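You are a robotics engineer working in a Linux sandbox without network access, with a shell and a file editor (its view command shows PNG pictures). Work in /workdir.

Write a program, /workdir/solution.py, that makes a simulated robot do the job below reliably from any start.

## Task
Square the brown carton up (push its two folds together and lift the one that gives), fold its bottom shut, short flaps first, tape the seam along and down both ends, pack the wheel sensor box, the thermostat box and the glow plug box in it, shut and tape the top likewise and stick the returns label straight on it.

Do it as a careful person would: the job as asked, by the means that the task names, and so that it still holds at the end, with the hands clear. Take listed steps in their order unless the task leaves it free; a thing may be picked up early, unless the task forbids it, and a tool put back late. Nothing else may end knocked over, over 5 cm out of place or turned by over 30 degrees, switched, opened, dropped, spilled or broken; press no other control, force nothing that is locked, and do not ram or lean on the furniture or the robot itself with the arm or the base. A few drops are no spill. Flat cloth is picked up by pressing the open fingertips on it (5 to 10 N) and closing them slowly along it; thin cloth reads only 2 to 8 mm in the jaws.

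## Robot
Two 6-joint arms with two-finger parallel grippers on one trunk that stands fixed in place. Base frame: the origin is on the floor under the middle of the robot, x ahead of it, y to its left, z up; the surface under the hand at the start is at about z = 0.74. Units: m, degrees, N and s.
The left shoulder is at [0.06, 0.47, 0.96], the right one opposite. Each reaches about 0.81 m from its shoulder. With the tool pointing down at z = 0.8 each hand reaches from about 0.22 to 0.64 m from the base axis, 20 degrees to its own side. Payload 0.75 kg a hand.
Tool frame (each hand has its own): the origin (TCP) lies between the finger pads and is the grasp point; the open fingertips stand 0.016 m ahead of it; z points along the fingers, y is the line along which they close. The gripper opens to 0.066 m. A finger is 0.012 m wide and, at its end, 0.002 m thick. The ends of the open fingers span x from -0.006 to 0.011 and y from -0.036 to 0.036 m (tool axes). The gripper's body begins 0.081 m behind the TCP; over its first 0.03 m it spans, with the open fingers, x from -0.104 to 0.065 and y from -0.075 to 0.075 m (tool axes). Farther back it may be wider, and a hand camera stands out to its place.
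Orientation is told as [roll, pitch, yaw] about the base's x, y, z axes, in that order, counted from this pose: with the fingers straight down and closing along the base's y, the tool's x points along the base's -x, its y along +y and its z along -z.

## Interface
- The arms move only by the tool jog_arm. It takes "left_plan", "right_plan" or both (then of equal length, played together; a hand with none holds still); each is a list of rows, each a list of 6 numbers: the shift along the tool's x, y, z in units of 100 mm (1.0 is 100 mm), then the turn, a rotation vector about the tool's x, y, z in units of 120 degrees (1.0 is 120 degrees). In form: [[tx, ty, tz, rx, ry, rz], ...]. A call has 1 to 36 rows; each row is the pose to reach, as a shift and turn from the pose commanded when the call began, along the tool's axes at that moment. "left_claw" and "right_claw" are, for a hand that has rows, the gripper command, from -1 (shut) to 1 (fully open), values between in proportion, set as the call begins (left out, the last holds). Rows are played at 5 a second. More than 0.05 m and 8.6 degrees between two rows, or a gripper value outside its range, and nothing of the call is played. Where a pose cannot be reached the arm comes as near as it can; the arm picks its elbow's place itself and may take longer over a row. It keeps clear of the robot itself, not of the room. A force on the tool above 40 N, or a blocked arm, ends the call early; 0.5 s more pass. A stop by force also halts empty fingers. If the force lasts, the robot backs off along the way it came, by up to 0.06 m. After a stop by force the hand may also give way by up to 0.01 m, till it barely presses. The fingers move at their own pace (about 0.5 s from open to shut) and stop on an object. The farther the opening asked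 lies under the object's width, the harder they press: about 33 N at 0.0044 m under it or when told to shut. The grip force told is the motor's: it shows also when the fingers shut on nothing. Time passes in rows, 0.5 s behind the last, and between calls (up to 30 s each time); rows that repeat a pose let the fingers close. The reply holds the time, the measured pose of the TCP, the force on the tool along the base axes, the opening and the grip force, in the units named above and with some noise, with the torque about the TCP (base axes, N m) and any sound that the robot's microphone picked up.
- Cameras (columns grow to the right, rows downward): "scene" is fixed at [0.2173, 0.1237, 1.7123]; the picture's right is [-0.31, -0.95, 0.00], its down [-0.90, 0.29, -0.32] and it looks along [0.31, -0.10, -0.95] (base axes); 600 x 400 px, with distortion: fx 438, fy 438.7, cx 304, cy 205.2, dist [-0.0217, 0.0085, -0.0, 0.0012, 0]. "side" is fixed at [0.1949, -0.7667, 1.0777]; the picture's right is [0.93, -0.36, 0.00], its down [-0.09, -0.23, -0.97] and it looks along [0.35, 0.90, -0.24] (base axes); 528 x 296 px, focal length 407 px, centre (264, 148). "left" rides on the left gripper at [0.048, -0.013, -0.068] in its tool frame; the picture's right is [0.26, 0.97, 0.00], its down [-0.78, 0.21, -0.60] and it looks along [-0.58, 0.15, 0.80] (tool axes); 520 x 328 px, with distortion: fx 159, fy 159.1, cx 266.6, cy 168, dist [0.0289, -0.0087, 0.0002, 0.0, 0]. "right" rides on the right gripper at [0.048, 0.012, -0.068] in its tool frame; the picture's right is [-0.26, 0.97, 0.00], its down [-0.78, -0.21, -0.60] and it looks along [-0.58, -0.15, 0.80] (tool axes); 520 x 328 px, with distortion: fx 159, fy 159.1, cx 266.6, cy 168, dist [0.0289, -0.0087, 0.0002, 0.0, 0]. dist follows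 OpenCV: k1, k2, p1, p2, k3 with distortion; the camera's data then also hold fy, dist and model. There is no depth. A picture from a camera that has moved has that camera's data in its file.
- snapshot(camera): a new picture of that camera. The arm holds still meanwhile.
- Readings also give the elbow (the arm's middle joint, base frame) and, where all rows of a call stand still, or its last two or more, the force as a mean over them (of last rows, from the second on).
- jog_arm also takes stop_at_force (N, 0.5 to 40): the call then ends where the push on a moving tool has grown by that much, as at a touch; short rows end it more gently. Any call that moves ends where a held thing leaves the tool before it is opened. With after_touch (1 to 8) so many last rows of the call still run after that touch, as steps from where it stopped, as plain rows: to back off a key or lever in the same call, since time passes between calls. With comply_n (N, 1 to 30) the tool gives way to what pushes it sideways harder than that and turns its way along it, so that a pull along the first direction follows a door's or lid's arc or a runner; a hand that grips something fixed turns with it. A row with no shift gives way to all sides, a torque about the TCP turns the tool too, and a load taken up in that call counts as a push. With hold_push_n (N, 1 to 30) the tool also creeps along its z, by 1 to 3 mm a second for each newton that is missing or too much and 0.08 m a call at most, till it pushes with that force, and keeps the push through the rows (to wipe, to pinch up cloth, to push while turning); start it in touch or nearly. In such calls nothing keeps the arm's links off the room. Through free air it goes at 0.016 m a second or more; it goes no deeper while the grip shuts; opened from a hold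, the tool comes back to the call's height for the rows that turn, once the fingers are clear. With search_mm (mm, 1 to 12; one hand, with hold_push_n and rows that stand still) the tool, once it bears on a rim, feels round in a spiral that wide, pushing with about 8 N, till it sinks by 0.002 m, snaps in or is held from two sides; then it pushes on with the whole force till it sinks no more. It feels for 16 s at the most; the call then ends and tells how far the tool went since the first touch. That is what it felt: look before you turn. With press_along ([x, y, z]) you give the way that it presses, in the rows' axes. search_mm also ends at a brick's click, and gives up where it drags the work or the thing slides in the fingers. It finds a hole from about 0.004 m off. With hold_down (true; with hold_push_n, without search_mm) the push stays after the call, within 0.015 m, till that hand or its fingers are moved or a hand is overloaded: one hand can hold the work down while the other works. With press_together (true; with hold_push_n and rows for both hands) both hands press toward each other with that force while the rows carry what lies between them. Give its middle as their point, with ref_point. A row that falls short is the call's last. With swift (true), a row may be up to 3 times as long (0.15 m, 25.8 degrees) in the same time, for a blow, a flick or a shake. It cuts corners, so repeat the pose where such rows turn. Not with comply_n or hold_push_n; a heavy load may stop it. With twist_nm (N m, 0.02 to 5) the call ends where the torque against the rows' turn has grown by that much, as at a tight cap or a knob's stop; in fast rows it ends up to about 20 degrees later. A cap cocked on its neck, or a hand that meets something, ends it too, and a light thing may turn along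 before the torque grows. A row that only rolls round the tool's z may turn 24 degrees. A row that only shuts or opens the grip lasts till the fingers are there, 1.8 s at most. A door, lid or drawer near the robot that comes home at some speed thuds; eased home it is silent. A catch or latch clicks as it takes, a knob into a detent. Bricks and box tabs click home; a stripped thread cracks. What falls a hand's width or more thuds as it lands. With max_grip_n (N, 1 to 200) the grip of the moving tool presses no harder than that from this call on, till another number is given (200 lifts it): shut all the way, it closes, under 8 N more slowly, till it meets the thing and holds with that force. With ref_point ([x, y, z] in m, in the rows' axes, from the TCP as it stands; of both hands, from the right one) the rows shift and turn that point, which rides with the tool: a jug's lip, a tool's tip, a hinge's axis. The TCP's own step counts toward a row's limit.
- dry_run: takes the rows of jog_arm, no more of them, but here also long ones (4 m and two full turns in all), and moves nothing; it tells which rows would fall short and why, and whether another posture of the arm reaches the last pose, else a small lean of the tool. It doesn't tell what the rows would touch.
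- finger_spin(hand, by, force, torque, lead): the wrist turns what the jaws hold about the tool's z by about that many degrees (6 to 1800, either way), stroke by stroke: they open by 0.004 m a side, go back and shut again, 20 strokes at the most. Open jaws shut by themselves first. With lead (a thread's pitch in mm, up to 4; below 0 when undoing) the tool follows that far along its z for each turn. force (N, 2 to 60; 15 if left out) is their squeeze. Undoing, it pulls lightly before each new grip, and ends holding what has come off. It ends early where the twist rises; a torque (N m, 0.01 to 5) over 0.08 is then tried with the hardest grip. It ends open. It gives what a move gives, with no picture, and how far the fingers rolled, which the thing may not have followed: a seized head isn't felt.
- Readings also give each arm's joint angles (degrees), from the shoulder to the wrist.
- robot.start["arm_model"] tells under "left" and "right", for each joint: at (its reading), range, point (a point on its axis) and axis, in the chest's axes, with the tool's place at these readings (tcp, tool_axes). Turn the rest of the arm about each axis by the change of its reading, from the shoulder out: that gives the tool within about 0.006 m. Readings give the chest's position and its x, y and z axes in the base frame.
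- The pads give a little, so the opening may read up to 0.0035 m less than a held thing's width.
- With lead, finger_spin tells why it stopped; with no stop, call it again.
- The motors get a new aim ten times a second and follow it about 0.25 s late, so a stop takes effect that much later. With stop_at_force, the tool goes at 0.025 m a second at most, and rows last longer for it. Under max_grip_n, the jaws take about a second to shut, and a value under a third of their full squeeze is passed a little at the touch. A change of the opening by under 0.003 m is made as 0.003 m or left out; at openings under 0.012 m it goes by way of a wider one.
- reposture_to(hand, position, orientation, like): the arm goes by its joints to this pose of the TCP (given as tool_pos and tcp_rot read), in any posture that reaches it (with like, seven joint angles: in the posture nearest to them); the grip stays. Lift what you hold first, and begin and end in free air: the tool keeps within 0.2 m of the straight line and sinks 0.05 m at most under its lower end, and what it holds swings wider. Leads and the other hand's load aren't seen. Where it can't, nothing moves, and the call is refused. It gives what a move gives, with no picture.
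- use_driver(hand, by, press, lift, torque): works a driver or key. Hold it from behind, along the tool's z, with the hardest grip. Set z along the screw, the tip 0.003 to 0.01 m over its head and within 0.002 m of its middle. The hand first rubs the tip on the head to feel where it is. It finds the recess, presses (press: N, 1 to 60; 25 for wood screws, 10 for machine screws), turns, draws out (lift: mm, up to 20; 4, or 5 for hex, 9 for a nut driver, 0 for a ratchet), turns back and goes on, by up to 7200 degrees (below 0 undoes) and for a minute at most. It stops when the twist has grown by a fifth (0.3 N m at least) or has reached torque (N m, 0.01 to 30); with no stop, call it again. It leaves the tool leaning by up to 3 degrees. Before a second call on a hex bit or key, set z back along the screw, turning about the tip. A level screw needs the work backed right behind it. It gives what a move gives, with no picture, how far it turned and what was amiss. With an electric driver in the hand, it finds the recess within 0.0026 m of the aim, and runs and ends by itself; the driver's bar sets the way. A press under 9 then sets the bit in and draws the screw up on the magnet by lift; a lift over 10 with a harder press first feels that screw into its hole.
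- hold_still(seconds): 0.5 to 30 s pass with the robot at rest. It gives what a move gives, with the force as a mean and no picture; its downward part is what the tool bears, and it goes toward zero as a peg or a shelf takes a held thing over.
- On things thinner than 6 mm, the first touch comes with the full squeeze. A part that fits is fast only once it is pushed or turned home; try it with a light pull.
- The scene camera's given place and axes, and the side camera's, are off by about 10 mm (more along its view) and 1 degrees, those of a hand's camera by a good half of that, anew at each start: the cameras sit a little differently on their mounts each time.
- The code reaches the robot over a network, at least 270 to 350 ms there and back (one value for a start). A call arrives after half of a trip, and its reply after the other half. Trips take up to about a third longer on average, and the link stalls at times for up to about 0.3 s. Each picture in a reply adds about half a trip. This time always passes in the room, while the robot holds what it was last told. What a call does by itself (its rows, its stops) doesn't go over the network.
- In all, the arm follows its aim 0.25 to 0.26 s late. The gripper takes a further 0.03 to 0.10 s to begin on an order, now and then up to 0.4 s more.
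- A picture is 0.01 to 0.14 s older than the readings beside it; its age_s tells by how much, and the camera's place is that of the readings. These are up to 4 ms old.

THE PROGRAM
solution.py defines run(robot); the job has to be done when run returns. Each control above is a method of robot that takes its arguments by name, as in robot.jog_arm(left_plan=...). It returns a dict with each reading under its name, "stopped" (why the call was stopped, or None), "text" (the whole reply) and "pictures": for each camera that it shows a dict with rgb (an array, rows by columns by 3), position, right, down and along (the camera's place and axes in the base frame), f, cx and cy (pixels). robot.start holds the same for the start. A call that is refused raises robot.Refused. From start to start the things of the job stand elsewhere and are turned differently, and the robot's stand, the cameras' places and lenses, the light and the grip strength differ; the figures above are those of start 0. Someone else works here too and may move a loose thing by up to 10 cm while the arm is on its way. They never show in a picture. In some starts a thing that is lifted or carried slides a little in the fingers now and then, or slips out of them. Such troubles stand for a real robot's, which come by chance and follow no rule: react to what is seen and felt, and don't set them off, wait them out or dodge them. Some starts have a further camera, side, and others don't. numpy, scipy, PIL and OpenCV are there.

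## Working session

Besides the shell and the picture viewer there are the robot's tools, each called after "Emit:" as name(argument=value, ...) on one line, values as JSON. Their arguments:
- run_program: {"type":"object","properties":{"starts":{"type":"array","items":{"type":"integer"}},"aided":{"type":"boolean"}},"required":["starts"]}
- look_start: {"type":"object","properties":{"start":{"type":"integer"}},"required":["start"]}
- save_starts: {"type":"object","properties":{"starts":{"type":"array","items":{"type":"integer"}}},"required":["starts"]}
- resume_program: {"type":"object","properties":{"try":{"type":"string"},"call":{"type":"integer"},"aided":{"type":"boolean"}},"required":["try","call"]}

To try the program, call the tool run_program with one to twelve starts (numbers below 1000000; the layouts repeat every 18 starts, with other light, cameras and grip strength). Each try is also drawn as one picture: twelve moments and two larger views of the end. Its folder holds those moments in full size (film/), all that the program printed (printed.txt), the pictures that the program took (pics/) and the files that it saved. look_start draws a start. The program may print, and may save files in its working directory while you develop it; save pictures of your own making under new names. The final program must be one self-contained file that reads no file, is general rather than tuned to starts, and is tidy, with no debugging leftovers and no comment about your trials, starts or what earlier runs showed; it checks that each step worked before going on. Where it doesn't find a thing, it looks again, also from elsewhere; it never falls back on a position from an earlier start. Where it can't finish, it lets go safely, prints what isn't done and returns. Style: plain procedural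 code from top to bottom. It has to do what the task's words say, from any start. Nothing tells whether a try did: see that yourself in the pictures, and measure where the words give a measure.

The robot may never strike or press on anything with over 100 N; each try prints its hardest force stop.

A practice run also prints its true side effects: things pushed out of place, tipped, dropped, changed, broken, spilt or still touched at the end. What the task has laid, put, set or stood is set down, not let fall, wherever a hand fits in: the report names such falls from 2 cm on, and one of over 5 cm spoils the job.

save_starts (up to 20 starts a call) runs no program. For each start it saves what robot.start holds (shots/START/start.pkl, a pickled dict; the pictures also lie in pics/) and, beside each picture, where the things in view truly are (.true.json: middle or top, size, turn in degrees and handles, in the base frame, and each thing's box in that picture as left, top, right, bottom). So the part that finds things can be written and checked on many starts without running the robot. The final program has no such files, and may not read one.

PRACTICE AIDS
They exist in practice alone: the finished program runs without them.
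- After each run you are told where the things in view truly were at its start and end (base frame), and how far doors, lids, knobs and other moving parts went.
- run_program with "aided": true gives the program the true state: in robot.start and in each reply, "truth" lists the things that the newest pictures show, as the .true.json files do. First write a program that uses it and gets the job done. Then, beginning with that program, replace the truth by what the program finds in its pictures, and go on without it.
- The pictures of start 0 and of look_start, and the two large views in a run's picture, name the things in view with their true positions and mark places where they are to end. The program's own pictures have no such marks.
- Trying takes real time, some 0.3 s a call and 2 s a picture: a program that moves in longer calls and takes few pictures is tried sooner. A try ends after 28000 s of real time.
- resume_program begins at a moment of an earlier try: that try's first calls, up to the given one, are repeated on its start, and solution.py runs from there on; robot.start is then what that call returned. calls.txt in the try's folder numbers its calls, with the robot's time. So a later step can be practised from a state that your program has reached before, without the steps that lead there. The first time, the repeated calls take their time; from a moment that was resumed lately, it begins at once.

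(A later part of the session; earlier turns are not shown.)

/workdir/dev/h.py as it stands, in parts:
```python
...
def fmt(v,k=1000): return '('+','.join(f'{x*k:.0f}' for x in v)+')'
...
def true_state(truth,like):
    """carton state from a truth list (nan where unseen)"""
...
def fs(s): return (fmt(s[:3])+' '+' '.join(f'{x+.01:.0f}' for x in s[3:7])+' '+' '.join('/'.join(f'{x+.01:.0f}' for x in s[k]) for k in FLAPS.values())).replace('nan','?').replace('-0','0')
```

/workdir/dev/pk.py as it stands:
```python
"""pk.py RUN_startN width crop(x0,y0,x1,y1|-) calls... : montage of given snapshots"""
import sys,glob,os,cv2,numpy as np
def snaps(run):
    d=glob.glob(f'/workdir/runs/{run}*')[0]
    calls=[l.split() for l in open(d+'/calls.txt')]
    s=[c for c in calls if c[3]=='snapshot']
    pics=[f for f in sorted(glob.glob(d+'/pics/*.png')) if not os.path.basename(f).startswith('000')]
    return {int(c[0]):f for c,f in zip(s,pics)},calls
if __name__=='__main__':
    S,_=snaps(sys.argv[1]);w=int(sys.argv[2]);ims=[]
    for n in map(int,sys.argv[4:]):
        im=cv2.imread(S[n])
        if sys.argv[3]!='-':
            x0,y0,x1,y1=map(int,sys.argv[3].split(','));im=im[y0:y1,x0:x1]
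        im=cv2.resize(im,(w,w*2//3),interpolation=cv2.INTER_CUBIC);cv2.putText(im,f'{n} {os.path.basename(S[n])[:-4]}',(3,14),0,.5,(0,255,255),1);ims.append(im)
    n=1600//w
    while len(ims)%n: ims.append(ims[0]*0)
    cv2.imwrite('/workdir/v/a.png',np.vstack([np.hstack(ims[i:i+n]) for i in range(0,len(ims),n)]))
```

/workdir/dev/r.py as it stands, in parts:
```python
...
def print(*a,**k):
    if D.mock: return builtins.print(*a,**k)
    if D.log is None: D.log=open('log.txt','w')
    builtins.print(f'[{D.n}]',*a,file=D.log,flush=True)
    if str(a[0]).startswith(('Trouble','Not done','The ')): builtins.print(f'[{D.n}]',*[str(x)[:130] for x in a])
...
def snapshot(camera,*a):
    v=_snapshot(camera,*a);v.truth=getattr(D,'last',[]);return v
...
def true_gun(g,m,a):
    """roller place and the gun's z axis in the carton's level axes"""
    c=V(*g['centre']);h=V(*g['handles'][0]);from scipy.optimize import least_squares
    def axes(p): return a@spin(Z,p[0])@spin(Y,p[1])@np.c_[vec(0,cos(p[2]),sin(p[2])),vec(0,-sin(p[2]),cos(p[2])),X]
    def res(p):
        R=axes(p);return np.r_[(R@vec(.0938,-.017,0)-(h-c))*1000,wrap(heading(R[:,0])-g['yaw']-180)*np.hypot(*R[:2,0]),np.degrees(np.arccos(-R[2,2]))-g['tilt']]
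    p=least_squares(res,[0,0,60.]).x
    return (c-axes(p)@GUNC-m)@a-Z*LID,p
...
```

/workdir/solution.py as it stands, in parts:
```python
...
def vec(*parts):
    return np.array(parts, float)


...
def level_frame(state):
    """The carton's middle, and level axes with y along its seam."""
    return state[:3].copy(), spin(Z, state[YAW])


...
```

```bash
cd /workdir && cat src/6_seal.py
```

```text
# ---------------------------------------------------------------- folding and taping

GUN_GRIP = vec(0.182, 0.033, 0.007), spin(Z, 180)
# How far the roller runs down each end wall: on the top, not onto the bottom's strip, where the tape would tear.
TAIL = 0.047


def at_carton(spot, axes, x=0.0):
    """The tool pose with the fingertips at a spot, all in the carton's level axes."""
    return compose(level_frame(things["carton"].state), tip_at(spot, axes, x))


def fingertips(hand):
    """Where a hand's fingertips are, in the carton's level axes."""
    position, axes = compose(inverse(level_frame(things["carton"].state)), actual(hand))
    return position + axes @ vec(0.006, 0, 0.016)


def beside_flap(hinge, angle, radius, gap):
    """A spot outside a flap that is folded in by an angle."""
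    out = unit(hinge * [1, 1, 0])
    return hinge + (Z * cos(angle) - out * sin(angle)) * radius + (out * cos(angle) + Z * sin(angle)) * gap


def fold_short_flaps():
    """Fold both short flaps far in and hold them there, so that they spring back only to level."""
    def push(hand, angle, gap=0.002):
        spot = beside_flap(vec(0, END * SIDE[hand], SHORT_HINGE), angle, np.interp(angle, (90, 135), (0.06, 0.04)), gap)
        axes = pointing(-90 if hand == "left" else 60, np.interp(angle, (0, 90, 150), (55, 60, 75)))
        return at_carton(spot + X * 0.015 * (hand == "right"), axes, np.interp(angle, (30, 60), (-0.006, 0.006)))

    def plan():
        return {hand: [push(hand, 0, 0.03)] + [push(hand, angle) for angle in range(0, 161, 5)] for hand in SIDE}

    seek("carton")
    to_work()
    move(approach("carton", plan, 0, BOXES))
    call("hold_still", seconds=12)
    move({hand: [push(hand, angle) for angle in range(150, 49, -10)] + [push(hand, 40, 0.06)] for hand in SIDE}, free=True)
    state, flaps = things["carton"].state, upper_flaps()[:2]
    state[flaps] = 93
    scan_flaps(look("carton", SIDE), flaps)
    if state[flaps].min() < 84:
        raise Trouble("a short flap springs up again")


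def fold_long_flaps():
    """Fold both long flaps shut, the nearer one ahead, so that the open left hand ends up holding down both."""
    def push(hand, angle, gap=0.0):
        gap += np.interp(angle, (0, 90), (0.002, -0.003))
        if hand == "left":
            spot = beside_flap(vec(FLANK, 0, LONG_HINGE), angle, 0.063, gap) + vec(-0.024, 0.07, 0)
            return at_carton(spot - X * np.interp(angle, (40, 80), (0, slide)), pointing(-90, 50), 0.006)
        spot = beside_flap(vec(-FLANK, 0, LONG_HINGE), np.interp(angle, (0, 20, 55), (0, 20, 90)),
                           np.interp(angle, (30, 55), (0.063, 0.04)), gap + 0.004)
        return at_carton(spot + Y * 0.07, pointing(0, 45))

    def plan():
        return {hand: [shifted(push(hand, 0, 0.02), Z * 0.05), push(hand, 0, 0.02)]
                + [push(hand, angle) for angle in range(0, 91, 5)] for hand in SIDE}

    state = things["carton"].state
    # An empty carton slides a little before its unbroken creases give.
    slide = 0.012 if state[PITCH] == 180 and state[upper_flaps()[2:]].max() < 20 else 0
    set_jaws(["left"], 0.048)
    set_jaws(["right"], 0)
    move(approach("carton", plan, None))
    state[upper_flaps()] = 90
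    move({"left": push("left", 90, -0.007)}, step=0.004)
    move({"right": [push("right", 90, 0.02), push("right", 20, 0.05)]}, step=0.01, free=True)
    look("carton", SIDE)
    across, _, height = fingertips("left")
    if abs(across) > 0.02 or height > LID + 0.009:
        raise Trouble("the long flaps do not lie shut under the left hand")


def raising_path(gun, lean=0):
    """Postures that grip the lying gun and tip it up on its roller, the wrist bending in the arm's own plane."""
    start, axes = compose(gun, GUN_GRIP)
    across = unit(np.cross(Z, start - shoulder("right")))
    foot = (vec(0, 0, 0.029) - GUN_GRIP[0]) @ GUN_GRIP[1]
    way = []
    for angle in np.linspace(lean, 74, 13):
        turned = spin(across, -angle) @ axes @ spin(Z, min(35, 0.65 * angle))
        position = gun[0] + Z * (0.011 * sin(angle) - 0.029) - turned @ foot
        way.append((position - across * (across @ (position - start)), turned))
    way += [shifted(way[-1], Z * height) for height in (0.01, 0.02, 0.04, 0.06, 0.08, 0.1)]
    return postures_along("right", way, posture_near("right", way[0], vec(0, 30, 70, 0, 80, 0)))


def gun_way(gun, lean=0):
    """The way down to the lying gun's handle, with the hand leaning toward the robot."""
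    position, axes = compose(gun, GUN_GRIP)
    axes = spin(gun[1][:, 0], -lean) @ axes
    return [(position - axes[:, 2] * 0.05, axes), (position, axes)]


def take_gun():
    def plan():
        return {"right": roomiest("right", [gun_way(place("gun"), lean) for lean in range(0, 41, 8)], 0.05, ["gun"])}

    way = approach("gun", plan, 0.05)["right"]
    move({"right": way}, step=0.008)
    path = raising_path(place("gun"), norm(turn_between(way[1][1], gun_way(place("gun"))[1][1])))
    grip(["right"], 200, 0.017, 0.034)
    hold("right", "gun", 3)
    set_pose(things["gun"].state, inverse(GUN_GRIP))
    swing("right", path[:13])
    arm["right"].weight = 5
    swing("right", path[13:])
    settle("right")


def put_gun_back():
    """Lay the gun where it lay, or as near to there as the upright hand reaches."""
    homes = [shifted(things["gun"].home, -X * nearer) for nearer in np.arange(0, 0.15, 0.005)]
    home = max(homes, key=lambda home: room("right", gun_way(home), 0.05) > 0)
    path = raising_path(home)
    travel("right", path[-1])
    swing("right", path[:11:-1])
    arm["right"].weight = 3
    swing("right", path[11::-1])
    unhold("gun")
    set_pose(things["gun"].state, home)
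    things["gun"].home = None
    set_jaws(["right"], 0.045)
    move({"right": meant("right", Z * 0.06)}, free=True)
    look("gun", ["right"])


def find_gun():
    """Find the gun anew. If it has slipped from the hand near its place, tip it flat and drag it back by its hub."""
    def guesses(turns):
        return [on_bench("gun", [*state[:3], *tilt, state[YAW] + turn]) for tilt in ((180, 0), (90, 7), (0, 0)) for turn in turns]

    def stroke():
        here, there = (position + axes @ HUB for position, axes in (place("gun"), home))
        if state[PITCH]:
            return here + Z * ROLL, place("gun")[1][:, 2] * 0.07, 0
        return here + Z * 0.026, there - here, wrap(heading(home[1][:, 0]) - state[YAW])

    state, home = things["gun"].state, things["gun"].home
    seek("gun", home and guesses(range(0, 360, 60)))
    for _ in range(5 if home else 0):
        _, shift, turn = stroke()
        if norm(shift) < 0.02 and abs(turn) < 22:
            things["gun"].home = None
        elif norm(shift) < 0.15:
            drag("gun", "right", 0.01 if state[PITCH] else 0.05, stroke)
            look("gun", ["right"], guesses([0]))


def roller_pose(y, z, facing, pitch, gap=0.0, force=0.0, pry=0.0, skew=0.0, aside=0.0):
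    """The tool pose that has the gun's roller at a gap from, or pressing on, a spot along the seam or under it.

    facing is the way that the carton faces there, pitch that of the handle, both about the axis across the seam.
    To press on an end wall, the hand twists further by pry, as the handle first levers the jaws apart,
    and the gun is turned about the vertical by skew, which keeps its side plate off the wall.
    aside aims beyond the seam, as the roller shifts toward the robot when it comes to lie flat.
    """
    normal, handle = vec(0, sin(facing), cos(facing)), vec(0, cos(pitch), sin(pitch))
    roller = normal * (ROLLER + gap + 0.023 * abs(sin(skew)))
    position, axes = compose((roller, np.c_[handle, np.cross(X, handle), X]), inverse(pose_of(things["gun"].state)))
    give = normal * force * vec(0, 0.0014, 0.001)
    twist = np.cross(roller - position, normal * force) * 5 + X * pry * normal[1]
    spot = compose(level_frame(things["carton"].state), (vec(aside, y, LID + z), spin(Z, skew)))
    return compose(spot, (position - give, spin(-twist) @ axes))


def guide_roller(*stops, free=False, **aim):
    move({"right": [roller_pose(*stop, **aim) for stop in stops]}, step=0.006, turn=2.5, free=free)


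def start_tape():
    """Press the tape's end on the right wall, harder if need be, till it unwinds. Give the twist that this took."""
    first = np.interp(link.now["right_finger_force"], (22, 33, 43), (17, 8, 4))
    for more in (0, 4, 8):
        guide = partial(guide_roller, skew=-more)
        look_in_hand("gun", ("scene", "left"))
        guide((-WALL, -0.02, -90, 95, 0.02), (-WALL, -TAIL - 0.004, -90, 95, 0.015), (-WALL, -TAIL, -90, 95, 0.009), free=True)
        link.heard = ""
        guide(*[(-WALL, z, -90, 95, 0, 5, first + more) for z in (-TAIL, 0.03 - TAIL)])
        if "rip" in link.heard:
            return first + more
        guide((-WALL, 0.03 - TAIL, -90, 95, 0.02), free=True)
    raise Trouble("the tape does not take hold")


def end_tape(first):
    """Roll the tape down the left wall, harder if need be, and tip the gun till its blade cuts it.

    The gun is skewed at least so far that the stretched arm can lift it again. The twist comes on as the roller
    sinks, since it lifts the roller toward the edge where the carton gives way.
    """
    def bearable(skew):
        pose = roller_pose(WALL, -0.019, 90, 30, 0.004, skew=skew, aside=0.008)
        return abs(gravity("right", posture_near("right", pose, arm["right"].q))[1]) < 12.7

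    low, least = -TAIL - 0.006 * (things["carton"].state[PITCH] == 180), next(filter(bearable, range(5, 12)), 12)
    guide_roller((WALL, 0, 80, 60, 0.003), (WALL, -0.012, 90, 30, 0.004), skew=least, aside=0.008)
    for high, pitch, more, aside in ((-0.019, 30, 0, 0.008), (-0.026, 27, 4, 0.024), (-0.033, 24, 8, 0.004)):
        guide, pry = partial(guide_roller, skew=least + more, aside=aside), first + more
        guide((WALL, high, 90, pitch, 0.004), free=True)
        link.heard = ""
        with suppress(Bump):
            guide((WALL, high, 90, pitch, -0.005), *[(WALL, z, 90, pitch, 0, 6, pry) for z in (high - 0.007, low)])
            guide((WALL, low, 90, 34, 0, 5, pry))
        if "rip" in link.heard:
            break
        guide((WALL, low, 90, 30, 0.004), (WALL, high, 90, 30, 0.004))
    for pitch in (43, 50, 57, 64, 71):
        if not link.heard.endswith("snap"):
            with suppress(Bump):
                guide((WALL, low, 90, pitch, 0, 5, pry))
    guide((WALL, low, 90, 60, 0.022), (WALL, 0.04, 90, 63, 0.022), (-0.02, 0.05, 90, 75), free=True)


def draw_tape():
    """Roll tape up the right end, along the seam and down the left end, and cut it there."""
    def steadying_pose(height):
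        return at_carton(vec(0.07, 0.06, LID + height), pointing(-152, 48), 0.006)

    begin_way("right", [roller_pose(-WALL, 0.03, -90, 95, 0.03), roller_pose(-WALL, -TAIL, -90, 95, 0.015)])
    look("carton", ["left"])
    pry = start_tape()
    guide_roller((-WALL, 0, -90, 95, 0, 5, pry), (-WALL, 0.004, -80, 92, 0.003), free=True)
    look_in_hand("gun", ("scene", "left"))
    guide_roller((-WALL, 0.003, -75, 92, 0.003), (-WALL, 0, -40, 88, 0.005), (0.012 - WALL, 0, 0, 85, 0.004),
                 (0.014 - WALL, 0, 0, 85, 0, 15), (-0.03, 0, 0, 80, 0, 15))
    move({"left": meant("left", Z * 0.03)}, free=True)
    move({"left": steadying_pose(0.02)}, jaws=0)
    move({"left": steadying_pose(-0.012)}, step=0.005)
    guide_roller((WALL, 0, 0, 78, 0, 15))
    guide_roller((WALL, 0, 45, 75), (WALL, 0, 60, 70, 0.004), free=True)
    look_in_hand("gun", ["scene"])
    end_tape(max(pry - 4.5, 2))
    move({"left": meant("left", Z * 0.04)}, free=True)


def tape_share(views, start, end, facing):
    """The share of a line on the carton, given in its level axes, that is redder than the card to its sides."""
    middle, axes = level_frame(things["carton"].state)
    spots = np.linspace(start, end, 20)[:, None] + np.outer([-0.014, -0.01, 0.01, 0.014, -0.039, -0.035, 0.035, 0.039], X)
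    points, taped = middle + spots @ axes.T, np.zeros(len(spots), bool)
    for view in views:
        lab = sample(view.lab, project(view, points))
        redness, uncovered = lab[..., 1] / (lab[..., 0] + 16), lab[..., 2] > 6
        card = redness[:, 4:][uncovered[:, 4:]]
        if card.size > 10 and (eye(view)[0] - points[0, 0]) @ axes @ facing > 0.02:
            taped |= (redness * uncovered)[:, :4].mean(axis=1) > np.median(card) + 0.15
    return taped.mean()


def seam_share(views):
    return tape_share(views, (0, 0.01 - WALL, LID), (0, WALL - 0.01, LID), Z)


def well_taped():
    """Look whether tape lies all along the seam and down both ends."""
    for hand, side in SIDE.items():
        ways = [[at_carton(vec(0, 0.155 * side, 0.05), spin(Y, -lean) @ pointing(-90 * side, dip))]
                for lean, dip in product((0, 10, 20, 30), (80, 65, 95))]
        begin_way(hand, roomiest(hand, ways, 0.066, ()), 0.066, ())
    views = look("carton", SIDE)
    ends = [tape_share(views, (0, s * WALL, LID - 0.008), (0, s * WALL, LID - 0.035), s * Y) for s in (1, -1)]
    return min(seam_share(views), *ends) >= 0.9


def seal():
    """Shut the long flaps of the carton's upper end and tape them."""
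    state, flaps = things["carton"].state, upper_flaps()[2:]
    if job.failures:
        clear_away()
        find_gun()
        guesses = np.tile(state, (3, 1))
        guesses[:, flaps] = [0], [52], [90]
        seek("carton", list(guesses))
        views = [snapshot("scene")]
        if seam_share(views) > 0.3:
            state[flaps] = 90
            if not things["gun"].home and well_taped():
                return
        else:
            state[flaps] = 40
            scan_flaps(views, flaps)
        to_work()
    fold_long_flaps()
    take_gun()
    draw_tape()
    put_gun_back()
    if not well_taped():
        raise Trouble("the tape does not lie all along the seam and down both ends")
```

```bash
cd /workdir && sed -n 150,260p runs/163_start537/calls.txt | cut -c1-110 | awk '{printf "%s | ", $0} NR%2==0{print ""}' | head -60; python3 - <<'E'
import sys;sys.path.insert(0,'/workdir/dev')
from pk import snaps
S,_=snaps('163_start537');print([(n,f.split('_')[-1][:2]) for n,f in S.items() if n>140])
E
```

```text
150 420.0 s jog_arm | 151 432.8 s hold_still | 
152 436.9 s jog_arm | 153 437.3 s snapshot | 
154 437.9 s snapshot | 155 438.5 s snapshot | 
156 443.0 s jog_arm | 157 444.6 s jog_arm | 
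158 446.6 s jog_arm | 159 452.0 s jog_arm | 
160 452.4 s snapshot | 161 453.0 s snapshot | 
162 453.7 s snapshot | 163 461.4 s jog_arm | 
164 462.8 s jog_arm | 165 466.3 s jog_arm | 
166 466.6 s snapshot | 167 467.2 s snapshot | 
168 467.8 s snapshot | 169 472.2 s jog_arm | 
170 478.6 s jog_arm | 171 479.1 s snapshot | 
172 479.7 s snapshot | 173 484.4 s jog_arm | 
174 487.5 s jog_arm | 175 491.4 s jog_arm | 
176 492.7 s reposture_to | 177 494.4 s jog_arm | 
178 496.5 s jog_arm | 179 501.1 s jog_arm | 
180 501.5 s snapshot | 181 502.1 s snapshot | 
182 504.6 s snapshot | 183 505.2 s snapshot | 
184 505.9 s snapshot | 185 511.3 s jog_arm | 
186 514.8 s jog_arm | 187 518.2 s jog_arm | 
188 518.6 s snapshot | 189 519.1 s snapshot | 
190 519.8 s snapshot | 191 528.0 s jog_arm | 
192 529.2 s jog_arm | 193 533.2 s jog_arm | 
194 535.5 s jog_arm | 195 541.9 s jog_arm | 
196 544.4 s jog_arm | 197 544.9 s snapshot | 
198 545.5 s snapshot | 199 552.4 s jog_arm | 
200 553.8 s jog_arm | 201 557.5 s jog_arm | 
202 559.0 s jog_arm | 203 562.1 s jog_arm | 
204 563.6 s jog_arm | 205 567.5 s jog_arm | 
206 569.2 s jog_arm | 207 572.3 s jog_arm | 
208 574.9 s jog_arm | 209 578.7 s jog_arm | 
210 580.7 s jog_arm | 211 583.8 s jog_arm | 
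212 586.3 s jog_arm | 213 588.3 s jog_arm | 
214 590.3 s jog_arm | 215 592.2 s jog_arm | 
216 594.0 s jog_arm | 217 602.2 s jog_arm | 
218 608.7 s jog_arm | 219 610.2 s jog_arm | 
220 615.0 s jog_arm | 221 617.3 s jog_arm | 
222 619.1 s jog_arm | 223 620.3 s reposture_to | 
224 623.1 s jog_arm | 225 624.8 s jog_arm | 
226 626.3 s jog_arm | 227 626.7 s snapshot | 
228 627.3 s snapshot | 229 632.6 s jog_arm | 
230 636.3 s jog_arm | 231 638.0 s jog_arm | 
232 640.9 s jog_arm | 233 641.2 s snapshot | 
234 641.9 s snapshot | 235 642.4 s snapshot | 
236 651.5 s hold_still | 237 655.6 s jog_arm | 
238 660.8 s jog_arm | 239 661.2 s snapshot | 
240 664.8 s snapshot | 241 670.3 s snapshot | 
242 680.2 s jog_arm | 243 680.6 s snapshot | 
244 689.9 s jog_arm | 245 690.3 s snapshot | 
246 701.2 s jog_arm | 247 703.3 s jog_arm | 
248 703.7 s snapshot | 249 712.5 s jog_arm | 
250 712.9 s snapshot | 251 724.5 s jog_arm | 
252 727.4 s hold_still | 253 727.7 s snapshot | 
254 731.2 s snapshot | 255 736.6 s snapshot | 
256 745.8 s jog_arm | 257 746.3 s snapshot | 
258 755.4 s jog_arm | 259 755.8 s snapshot | 
260 767.5 s jog_arm | [(141, 'ri'), (142, 'sc'), (147, 'sc'), (148, 'le'), (149, 'ri'), (153, 'sc'), (154, 'le'), (155, 'ri'), (160, 'sc'), (161, 'le'), (162, 'ri'), (166, 'sc'), (167, 'le'), (168, 'ri'), (171, 'sc'), (172, 'ri'), (180, 'sc'), (181, 'le'), (182, 'ri'), (183, 'sc'), (184, 'le'), (188, 'ri'), (189, 'sc'), (190, 'le'), (197, 'ri'), (198, 'sc'), (227, 'sc'), (228, 'ri'), (233, 'sc'), (234, 'le'), (235, 'ri'), (239, 'sc'), (240, 'sc'), (241, 'sc'), (243, 'ri'), (245, 'ri'), (248, 'le'), (250, 'le'), (253, 'sc'), (254, 'sc'), (255, 'sc'), (257, 'ri'), (259, 'ri'), (262, 'le'), (264, 'le'), (267, 'sc'), (268, 'sc'), (269, 'sc'), (271, 'ri'), (273, 'ri'), (276, 'le'), (278, 'le'),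 (281, 'sc'), (282, 'sc'), (283, 'sc'), (285, 'ri'), (287, 'ri'), (290, 'le'), (292, 'le'), (295, 'sc'), (296, 'sc'), (297, 'sc'), (299, 'ri'), (301, 'ri'), (304, 'le'), (306, 'le'), (309, 'sc'), (310, 'sc'), (311, 'sc'), (313, 'ri'), (315, 'ri'), (318, 'le'), (320, 'le')]
```

```bash
cd /workdir && python3 dev/pk.py 163_start537 530 - 189 197 198 227 228 233 234 235 241
```

```text
(no output)
```

View /workdir/v/a.png

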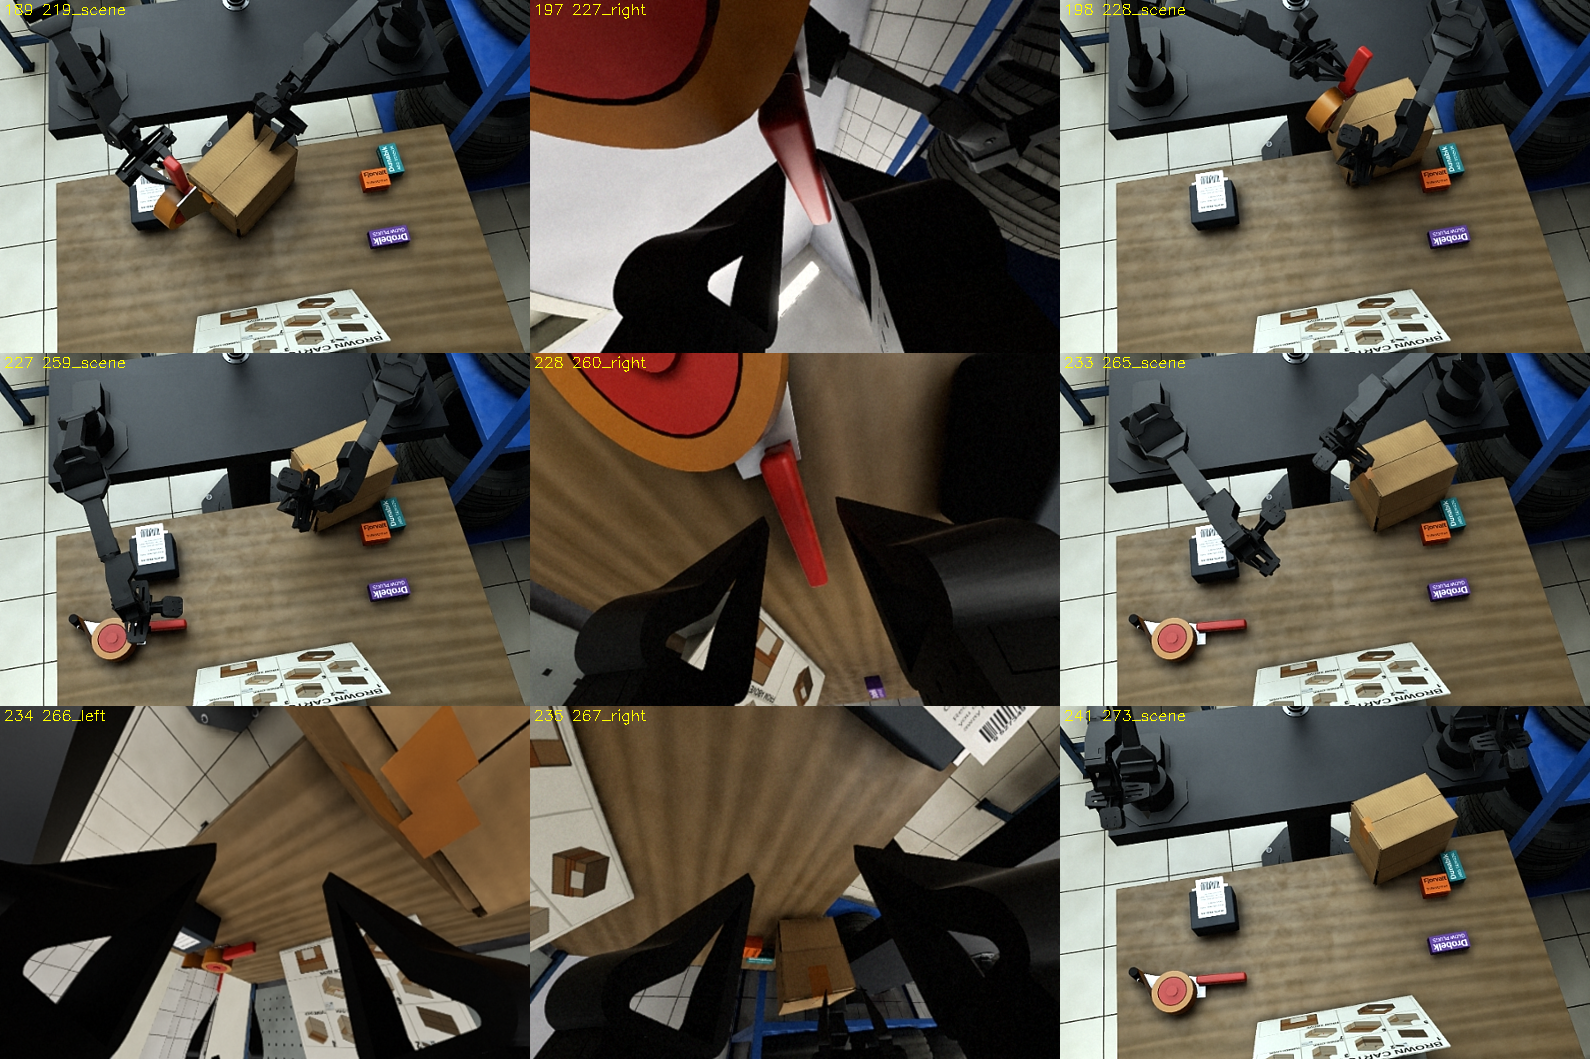

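```bash
cd /workdir && python3 - <<'E'
import sys,cv2,numpy as np;sys.path.insert(0,'/workdir/dev')
from pk import snaps
S,_=snaps('163_start537')
def c(n,box,S=S):
    x0,y0,x1,y1=box;im=cv2.resize(cv2.imread(S[n])[y0:y1,x0:x1],(530,400),interpolation=cv2.INTER_CUBIC);im=np.uint8((im/255.)**.75*255);cv2.putText(im,str(n),(3,14),0,.5,(0,255,255),1);return im
a=(130,110,350,275);b=(50,0,480,328)
rows=[[c(183,a),c(189,a),c(198,(250,50,470,215))],[c(184,b),c(190,b),c(234,b)],[c(182,b),c(188,b),c(241,(300,60,460,210))]]
cv2.imwrite('/workdir/v/a.png',np.vstack([np.hstack(r) for r in rows]))
E
cat dev/r.py; cat dev/stub.sh; ls runs/163_start537/film
```

```text
"""run harness: logs to log.txt, saves snapshots and checkpoints, compares estimates with the truth"""
exec(open('/workdir/dev/h.py').read())
import builtins
D.trace=();D.cams=('left','right');D.names=['carton'];D.log=None;D.save=True;D.step=0;D.tag=0
def print(*a,**k):
    if D.mock: return builtins.print(*a,**k)
    if D.log is None: D.log=open('log.txt','w')
    builtins.print(f'[{D.n}]',*a,file=D.log,flush=True)
    if str(a[0]).startswith(('Trouble','Not done','The ')): builtins.print(f'[{D.n}]',*[str(x)[:130] for x in a])
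def note(r):
    for t in r.get('truth') or []: D.truth[t['name']]=t
    if 'truth' in r: D.seen=[t['name'] for t in r['truth']]
def stack(tb=None): return '>'.join(f'{f.name}:{f.lineno}' for f in (traceback.extract_tb(tb) if tb else traceback.extract_stack()) if '/src/' in f.filename and f.name not in('call','follow','move','attempt','work_through','run','snapshot','begin_way'))
class Proxy:
    def __getattr__(s,name):
        if name in('start','Refused'): return getattr(D.robot,name)
        def f(**k):
            r=getattr(D.robot,name)(**k);D.n+=1
            if D.mock: return r
            if name=='snapshot':
                note(r);D.last=r.get('truth') or []
                if D.save:
                    c=k['camera'];p=r['pictures'][c];cv2.imwrite(f's{D.n:03d}_{c}.png',p['rgb'][:,:,::-1]);link.now.update(r)
                    pickle.dump(dict(dump(),pic={k:v for k,v in p.items() if k!='rgb'},truth=r.get('truth')),open(f's{D.n:03d}_{c}.pkl','wb'))
            else:
                extra=[l[:330] for l in r['text'].split('\n') if not l.startswith(('time_s','left_','right_','chest','left joints','right joints','stops so far'))]
                pickle.dump((D.n,name,stack(),k,{a:b for a,b in r.items() if a not in('pictures','truth')}),open('calls.pkl','ab'))
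                print('  .',stack(),*[f"{h[0]}F={fmt(r[h+'_contact_force'],1)} o={r[h+'_opening']*1000:.1f}" for h in SIDE if h+'_plan' in k],*extra)
                if any(t in stack() for t in D.trace):
                    T=[];link.now.update(r)
                    for c in D.cams: s.snapshot(camera=c);T+=D.last
                    print('     true',*[error_of(n,T).split('|')[-1] for n in D.names],*[f'{h[0]}tip={fmt(actual(h)[0]+actual(h)[1][:,2]*.016)}' for h in SIDE])
            return r
        return f
def error_of(name,truth):
    s=things[name].state
    if name=='carton':
        t=true_state(truth,s);return fs(s)+' | true '+fs(t)
    T={t['name']:t for t in truth};p,R=place(name)
    t=T.get({'label':'returns label','gun':'red tape gun'}.get(name,name))
    if name=='gun': p=p+R@GUNC
    return f"{fmt(p)} {heading(R[:,0]):.0f}"+(f" | true-est {fmt(V(*t['centre'])-p)} yaw {wrap(t['yaw']-heading(R[:,0]),90):.0f} tilt {t['tilt']}" if t else '')
GUNC=V(.1402,.05,0)
_snapshot,_locate,_attempt,_lih,_scan,_best=snapshot,locate,attempt,look_in_hand,scan_flaps,best_posture
def snapshot(camera,*a):
    v=_snapshot(camera,*a);v.truth=getattr(D,'last',[]);return v
def locate(views,name,*a):
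    t=time.process_time();ok=_locate(views,name,*a)
    if ok or 'keep_track' not in stack(): print('look',name,''.join(v.camera[0] for v in views),f'{agreement(views,name):.2f}' if ok else 'FAIL',error_of(name,sum((v.truth for v in views),[])),f'{time.process_time()-t:.0f}s')
    return ok
def scan_flaps(views,flaps):
    _scan(views,flaps);print('scan',error_of('carton',sum((v.truth for v in views),[])))
def look_in_hand(name,*a):
    s=things[name].state.copy();_lih(name,*a);d=things[name].state-s;print('in hand',name,fmt(d[:3]),fmt(d[3:6],1),error_of(name,D.truth.values()).split('|')[-1])
_share,_inside=tape_share,look_inside
def tape_share(views,a,b,facing):
    r=_share(views,a,b,facing);D.shares=getattr(D,'shares',[])[-2:]+[r]
    if facing[2] and len(views)>1: print('tape',D.shares)
    return r
def look_inside(names):
    _inside(names)
    if not D.mock:
        m,a=level_frame(true_state(D.truth.values(),things['carton'].state))
        print('inside',*[fmt(in_carton(n).mean(0)[:2])+'/'+(fmt((D.truth[n]['centre']-m)@a-Z*in_carton(n).mean(0)) if n in D.truth else '') for n in names],fmt(middle_gap()) if len(names)>1 else '')
def best_posture(hand,poses,*a,**k):
    r=_best(hand,poses,*a,**k)
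    if r[1]<-.004 and sys._getframe(1).f_code.co_name=='begin_way': print('NO POSTURE',hand,r[1]);why(hand,poses)
    return r
def cp(name):
    if not D.mock: pickle.dump(dump(),open(f'cp_{name}.pkl','wb'));print(f'== cp {name} t={link.now["time_s"]:.0f}')
def attempt(title,action):
    titles=[t for t,_ in STEPS]
    if title in titles and D.step!=titles.index(title): D.step=titles.index(title);cp(D.step)
    def traced():
        try: action()
        except Trouble as e:
            print('raised at',stack(e.__traceback__))
            if not D.mock:
                T=[];cp(f't{D.n}')
                for c in ['scene',*SIDE]+['side']*('side' in D.robot.start.get('pictures',{})): link.robot.snapshot(camera=c);T+=D.last
                if 'carton' in things: print('state',error_of('carton',T))
            raise
    return _attempt(title,traced)
def begin(robot,run=None,name=None):
    D.robot=robot;link.robot=Proxy()
    if run: restore(pickle.load(open(glob.glob(f'/workdir/runs/{run}*/cp_{name}.pkl')[0],'rb')))
    else:
        link.now.update(robot.start);note(robot.start)
        for h in SIDE: settle(h)
def go(robot,run=None,first=0,last=None,tries=4):
    global TRIES
    TRIES=tries;begin(robot,run,first);D.step=first
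    work_through(STEPS[first:last])
    if last: cp(last)
def at(robot,f):
    """take up the state saved with a snapshot"""
    D.robot=robot;link.robot=Proxy();restore(pickle.load(open(glob.glob(f'/workdir/runs/{f}_*.pkl')[0],'rb')));D.truth={}
def retry(robot,run,name,first,last=None):
    """go on after a trouble"""
    begin(robot,run,name);D.step=first;attempt('backing off',back_off)
    for job.failures in (1,2,3):
        if attempt(*STEPS[first]): return work_through(STEPS[first+1:last or first+1])
        attempt('backing off',back_off)
def true_gun(g,m,a):
    """roller place and the gun's z axis in the carton's level axes"""
    c=V(*g['centre']);h=V(*g['handles'][0]);from scipy.optimize import least_squares
    def axes(p): return a@spin(Z,p[0])@spin(Y,p[1])@np.c_[vec(0,cos(p[2]),sin(p[2])),vec(0,-sin(p[2]),cos(p[2])),X]
    def res(p):
        R=axes(p);return np.r_[(R@vec(.0938,-.017,0)-(h-c))*1000,wrap(heading(R[:,0])-g['yaw']-180)*np.hypot(*R[:2,0]),np.degrees(np.arccos(-R[2,2]))-g['tilt']]
    p=least_squares(res,[0,0,60.]).x
    return (c-axes(p)@GUNC-m)@a-Z*LID,p
_guide=guide_roller
def guide_roller(*stops,**k):
    _guide(*stops,**k)
    if not D.mock and len(stops)>1 and len(stops[-1])>5:
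        link.robot.snapshot(camera='scene');T={t['name']:t for t in D.last}
        if 'red tape gun' in T:
            r,p=true_gun(T['red tape gun'],*level_frame(true_state(D.last,things['carton'].state)))
            print('press',stops[-1][2],fmt(r),fmt(p,1),k,'rip' in link.heard,f"g={link.now['right_finger_force']:.0f} tq={gravity('right',arm['right'].q)[1]:.1f}")
#!/bin/bash
# stub.sh 'body of run'
printf "exec(open('/workdir/dev/r.py').read())\ndef run(robot):\n    global TRIES\n    %s\n" "$1" > /workdir/solution.py
00_0s.png
01_91s.png
02_179s.png
03_333s.png
04_467s.png
05_575s.png
06_728s.png
07_803s.png
08_923s.png
09_935s.png
10_994s.png
11_1055s.png
```

View /workdir/v/a.png

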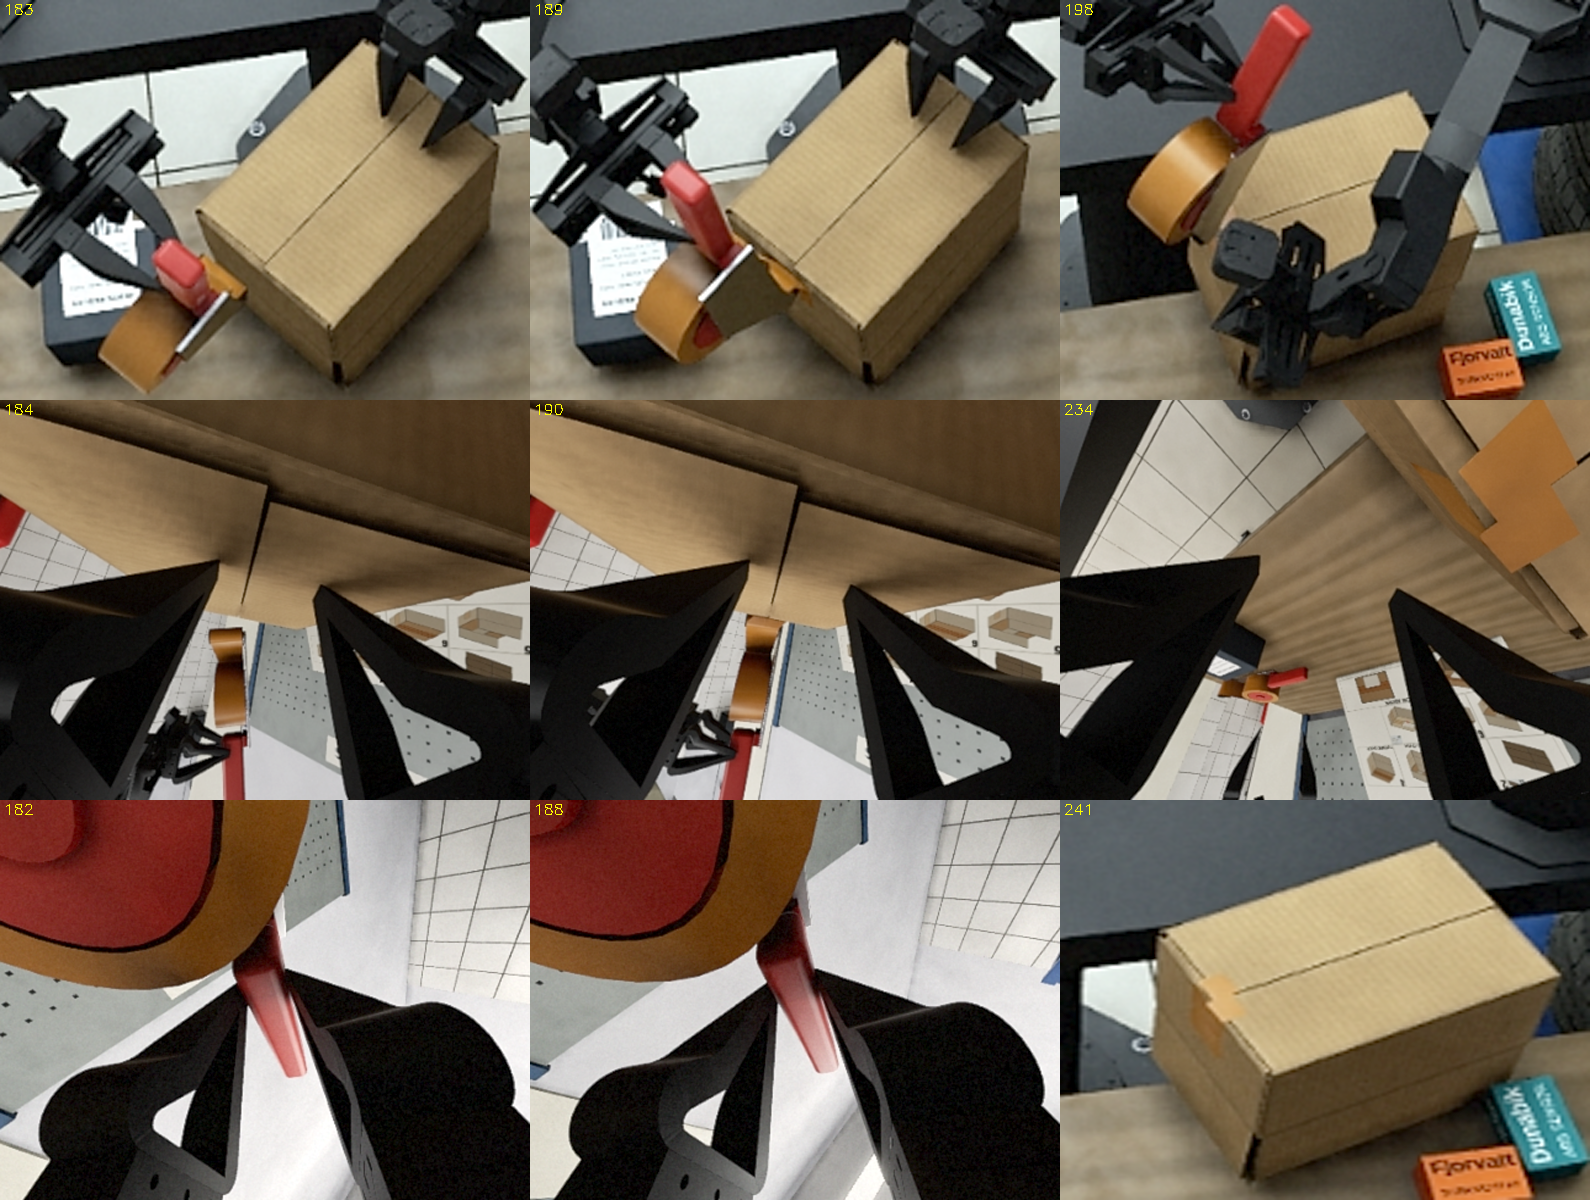

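```bash
cd /workdir && cat > dev/peek.py <<'E'
exec(open('/workdir/dev/r.py').read())
def run(robot):
    T=[]
    for c in ['scene','left','right','side']:
        try: r=robot.snapshot(camera=c);T+=r['truth']
        except Exception as e: pass
    like=vec(0,0,0,0,180,-50);s=true_state(T,like);builtins.print('carton',fs(s))
    G={t['name']:t for t in T}
    if 'red tape gun' in G:
        r_,p=true_gun(G['red tape gun'],*level_frame(s));builtins.print('roller',fmt(r_),fmt(p,1))
    builtins.print(*[f"{k}={r[k]}" for k in r if 'force' in k or 'opening' in k or 'tool_pos' in k])
E
cp dev/peek.py solution.py
```

```text
(no output)
```

Emit:
resume_program(try="163_start537", call=190, aided=true)

```text
start 537: the program ran to its end; ended at 522 s after 4 calls; force stops 0; side effects: returns carton back bottom is still touched; returns carton front bottom is still touched; returns gun is still touched; picture: runs/164_start537/film.png
truly, at the start (base frame, m): wheel sensor box middle [0.404, 0.362, 0.758], turned 173.0 degrees; brown carton inside top [0.435, 0.065, 0.828], turned -90.0 degrees; thermostat box middle [0.462, 0.237, 0.76], turned 87.0 degrees; glow plug box middle [0.627, 0.277, 0.754], turned -83.0 degrees; returns label middle [0.405, -0.33, 0.815], turned -90.0 degrees; brown carton left bottom flap middle [0.39, 0.1, 0.749], turned to 0.0 degrees (shut 90.0, open 0.0); brown carton back bottom flap middle [0.386, -0.105, 0.752], turned to 0.0 degrees (shut 90.0, open 0.0); brown carton front bottom flap middle [0.386, 0.065, 0.742], turned to 0.0 degrees (shut 90.0, open 0.0); brown carton left wall middle [0.48, 0.1, 0.749], turned to 2.0 degrees (shut 90.0, open 0.0); brown carton back wall middle [0.48, -0.105, 0.752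], turned to 178.0 degrees (shut 90.0, open 0.0); brown carton left top flap middle [0.57, 0.1, 0.749], turned to 0.0 degrees (shut 90.0, open 0.0); brown carton back top flap middle [0.574, -0.105, 0.752], turned to 0.0 degrees (shut 90.0, open 0.0); brown carton front top flap middle [0.574, 0.065, 0.742], turned to 0.0 degrees (shut 90.0, open 0.0); brown carton right top flap middle [0.57, -0.14, 0.745], turned to -0.0 degrees (shut 90.0, open 0.0); label feeder middle [0.431, -0.33, 0.777], turned -90.0 degrees
truly, at the end (base frame, m): brown carton middle [0.344, -0.123, 0.874], turned -50.0 degrees; wheel sensor box middle [0.404, 0.371, 0.758], turned -178.0 degrees; brown carton inside top [0.41, -0.067, 0.92], turned -50.0 degrees; thermostat box middle [0.458, 0.308, 0.76], turned 89.0 degrees; glow plug box middle [0.63, 0.304, 0.754], turned -90.0 degrees; returns label middle [0.405, -0.33, 0.815], turned -90.0 degrees; brown carton left bottom flap middle [0.36, -0.009, 0.921], turned to 91.8 degrees (shut 90.0, open 0.0); red tape gun middle [0.536, -0.223, 1.071], turned 159.0 degrees; brown carton left wall middle [0.334, 0.025, 0.875], turned to 88.4 degrees (shut 90.0, open 0.0); brown carton back bottom flap middle [0.446, -0.043, 0.926], turned to 90.3 degrees (shut 90.0, open 0.0); brown carton front bottom flap middle [0.376, -0.095, 0.925], turned to 90.3 degrees (shut 90.0, open 0.0); brown carton back wall middle [0.48, -0.015, 0.876], turned to 91.6 degrees (shut 90.0, open 0.0); brown carton right bottom flap middle [0.462, -0.129, 0.922], turned to 90.0 degrees (shut 90.0, open 0.0); brown carton left top flap middle [0.336, 0.025, 0.785], turned to 1.3 degrees (shut 90.0, open 0.0); brown carton back top flap middle [0.482, -0.013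, 0.783], turned to -2.2 degrees (shut 90.0, open 0.0); brown carton front top flap middle [0.352, -0.115, 0.782], turned to 13.8 degrees (shut 90.0, open 0.0)
truly, parts that move: brown carton left bottom flap turns from 90 (shut) to 0 (open) degrees: 0 at the start, -0.7 to 150.8 on the way, 91.8 at the end; brown carton back bottom flap turns from 90 (shut) to 0 (open) degrees: 0 at the start, 0 to 90.3 on the way, 90.3 at the end; brown carton front bottom flap turns from 90 (shut) to 0 (open) degrees: 0 at the start, -1.3 to 90.3 on the way, 90.3 at the end; brown carton left wall turns from 90 (shut) to 0 (open) degrees: 2 at the start, 2 to 135 on the way, 88.4 at the end; brown carton back wall turns from 90 (shut) to 0 (open) degrees: 178 at the start, 45 to 178 on the way, 91.6 at the end; brown carton left top flap turns from 90 (shut) to 0 (open) degrees: 0 at the start, 0 to 3.8 on the way, 1.3 at the end; brown carton back top flap turns from 90 (shut) to 0 (open) degrees: 0 at the start, -2.9 to 0.7 on the way, -2.2 at the end; brown carton front top flap turns from 90 (shut) to 0 (open) degrees: 0 at the start, 0 to 14.6 on the way, 13.8 at the end
carton (412,-69,875) 0 179 40 88 92/90/90/90 1/?/-2/14
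roller (-6,-144,5) (0,1,92)
```

Emit:
resume_program(try="163_start537", call=191, aided=true)

```text
start 537: the program ran to its end; ended at 530 s after 4 calls; force stops 0; side effects: returns carton back bottom is still touched; returns carton front bottom is still touched; returns gun is still touched; picture: runs/165_start537/film.png
truly, at the start (base frame, m): wheel sensor box middle [0.404, 0.362, 0.758], turned 173.0 degrees; brown carton inside top [0.435, 0.065, 0.828], turned -90.0 degrees; thermostat box middle [0.462, 0.237, 0.76], turned 87.0 degrees; glow plug box middle [0.627, 0.277, 0.754], turned -83.0 degrees; returns label middle [0.405, -0.33, 0.815], turned -90.0 degrees; brown carton left bottom flap middle [0.39, 0.1, 0.749], turned to 0.0 degrees (shut 90.0, open 0.0); brown carton back bottom flap middle [0.386, -0.105, 0.752], turned to 0.0 degrees (shut 90.0, open 0.0); brown carton front bottom flap middle [0.386, 0.065, 0.742], turned to 0.0 degrees (shut 90.0, open 0.0); brown carton left wall middle [0.48, 0.1, 0.749], turned to 2.0 degrees (shut 90.0, open 0.0); brown carton back wall middle [0.48, -0.105, 0.752], turned to 178.0 degrees (shut 90.0, open 0.0); brown carton left top flap middle [0.57, 0.1, 0.749], turned to 0.0 degrees (shut 90.0, open 0.0); brown carton back top flap middle [0.574, -0.105, 0.752], turned to 0.0 degrees (shut 90.0, open 0.0); brown carton front top flap middle [0.574, 0.065, 0.742], turned to 0.0 degrees (shut 90.0, open 0.0); brown carton right top flap middle [0.57, -0.14, 0.745], turned to -0.0 degrees (shut 90.0, open 0.0); label feeder middle [0.431, -0.33, 0.777], turned -90.0 degrees
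truly, at the end (base frame, m): brown carton middle [0.344, -0.123, 0.874], turned -50.0 degrees; wheel sensor box middle [0.404, 0.371, 0.758], turned -178.0 degrees; brown carton inside top [0.41, -0.067, 0.92], turned -50.0 degrees; thermostat box middle [0.458, 0.308, 0.76], turned 89.0 degrees; glow plug box middle [0.63, 0.304, 0.754], turned -90.0 degrees; returns label middle [0.405, -0.33, 0.815], turned -90.0 degrees; brown carton left bottom flap middle [0.36, -0.009, 0.921], turned to 91.8 degrees (shut 90.0, open 0.0); red tape gun middle [0.471, -0.137, 1.08], turned -56.0 degrees; brown carton left wall middle [0.334, 0.025, 0.875], turned to 88.4 degrees (shut 90.0, open 0.0); brown carton back bottom flap middle [0.446, -0.043, 0.926], turned to 90.3 degrees (shut 90.0, open 0.0); brown carton front bottom flap middle [0.376, -0.095, 0.925], turned to 90.3 degrees (shut 90.0, open 0.0); brown carton back wall middle [0.48, -0.015, 0.876], turned to 91.6 degrees (shut 90.0, open 0.0); brown carton right bottom flap middle [0.462, -0.129, 0.922], turned to 90.0 degrees (shut 90.0, open 0.0); brown carton left top flap middle [0.335, 0.025, 0.785], turned to 1.3 degrees (shut 90.0, open 0.0); brown carton back top flap middle [0.482, -0.013, 0.783], turned to -2.2 degrees (shut 90.0, open 0.0); brown carton front top flap middle [0.352, -0.115, 0.782], turned to 13.8 degrees (shut 90.0, open 0.0)
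truly, parts that move: brown carton left bottom flap turns from 90 (shut) to 0 (open) degrees: 0 at the start, 0 to 91.8 on the way, 91.8 at the end; brown carton back bottom flap turns from 90 (shut) to 0 (open) degrees: 0 at the start, 0 to 90.3 on the way, 90.3 at the end; brown carton front bottom flap turns from 90 (shut) to 0 (open) degrees: 0 at the start, 0 to 90.3 on the way, 90.3 at the end; brown carton left wall turns from 90 (shut) to 0 (open) degrees: 2 at the start, 2 to 88.4 on the way, 88.4 at the end; brown carton back wall turns from 90 (shut) to 0 (open) degrees: 178 at the start, 91.6 to 178 on the way, 91.6 at the end; brown carton left top flap turns from 90 (shut) to 0 (open) degrees: 0 at the start, 0 to 1.3 on the way, 1.3 at the end; brown carton back top flap turns from 90 (shut) to 0 (open) degrees: 0 at the start, -2.2 to 0 on the way, -2.2 at the end; brown carton front top flap turns from 90 (shut) to 0 (open) degrees: 0 at the start, 0 to 13.8 on the way, 13.8 at the end
carton (412,-69,875) 0 179 40 88 92/90/90/90 1/?/-2/14
roller (-4,-127,9) (-5,1,56)
```

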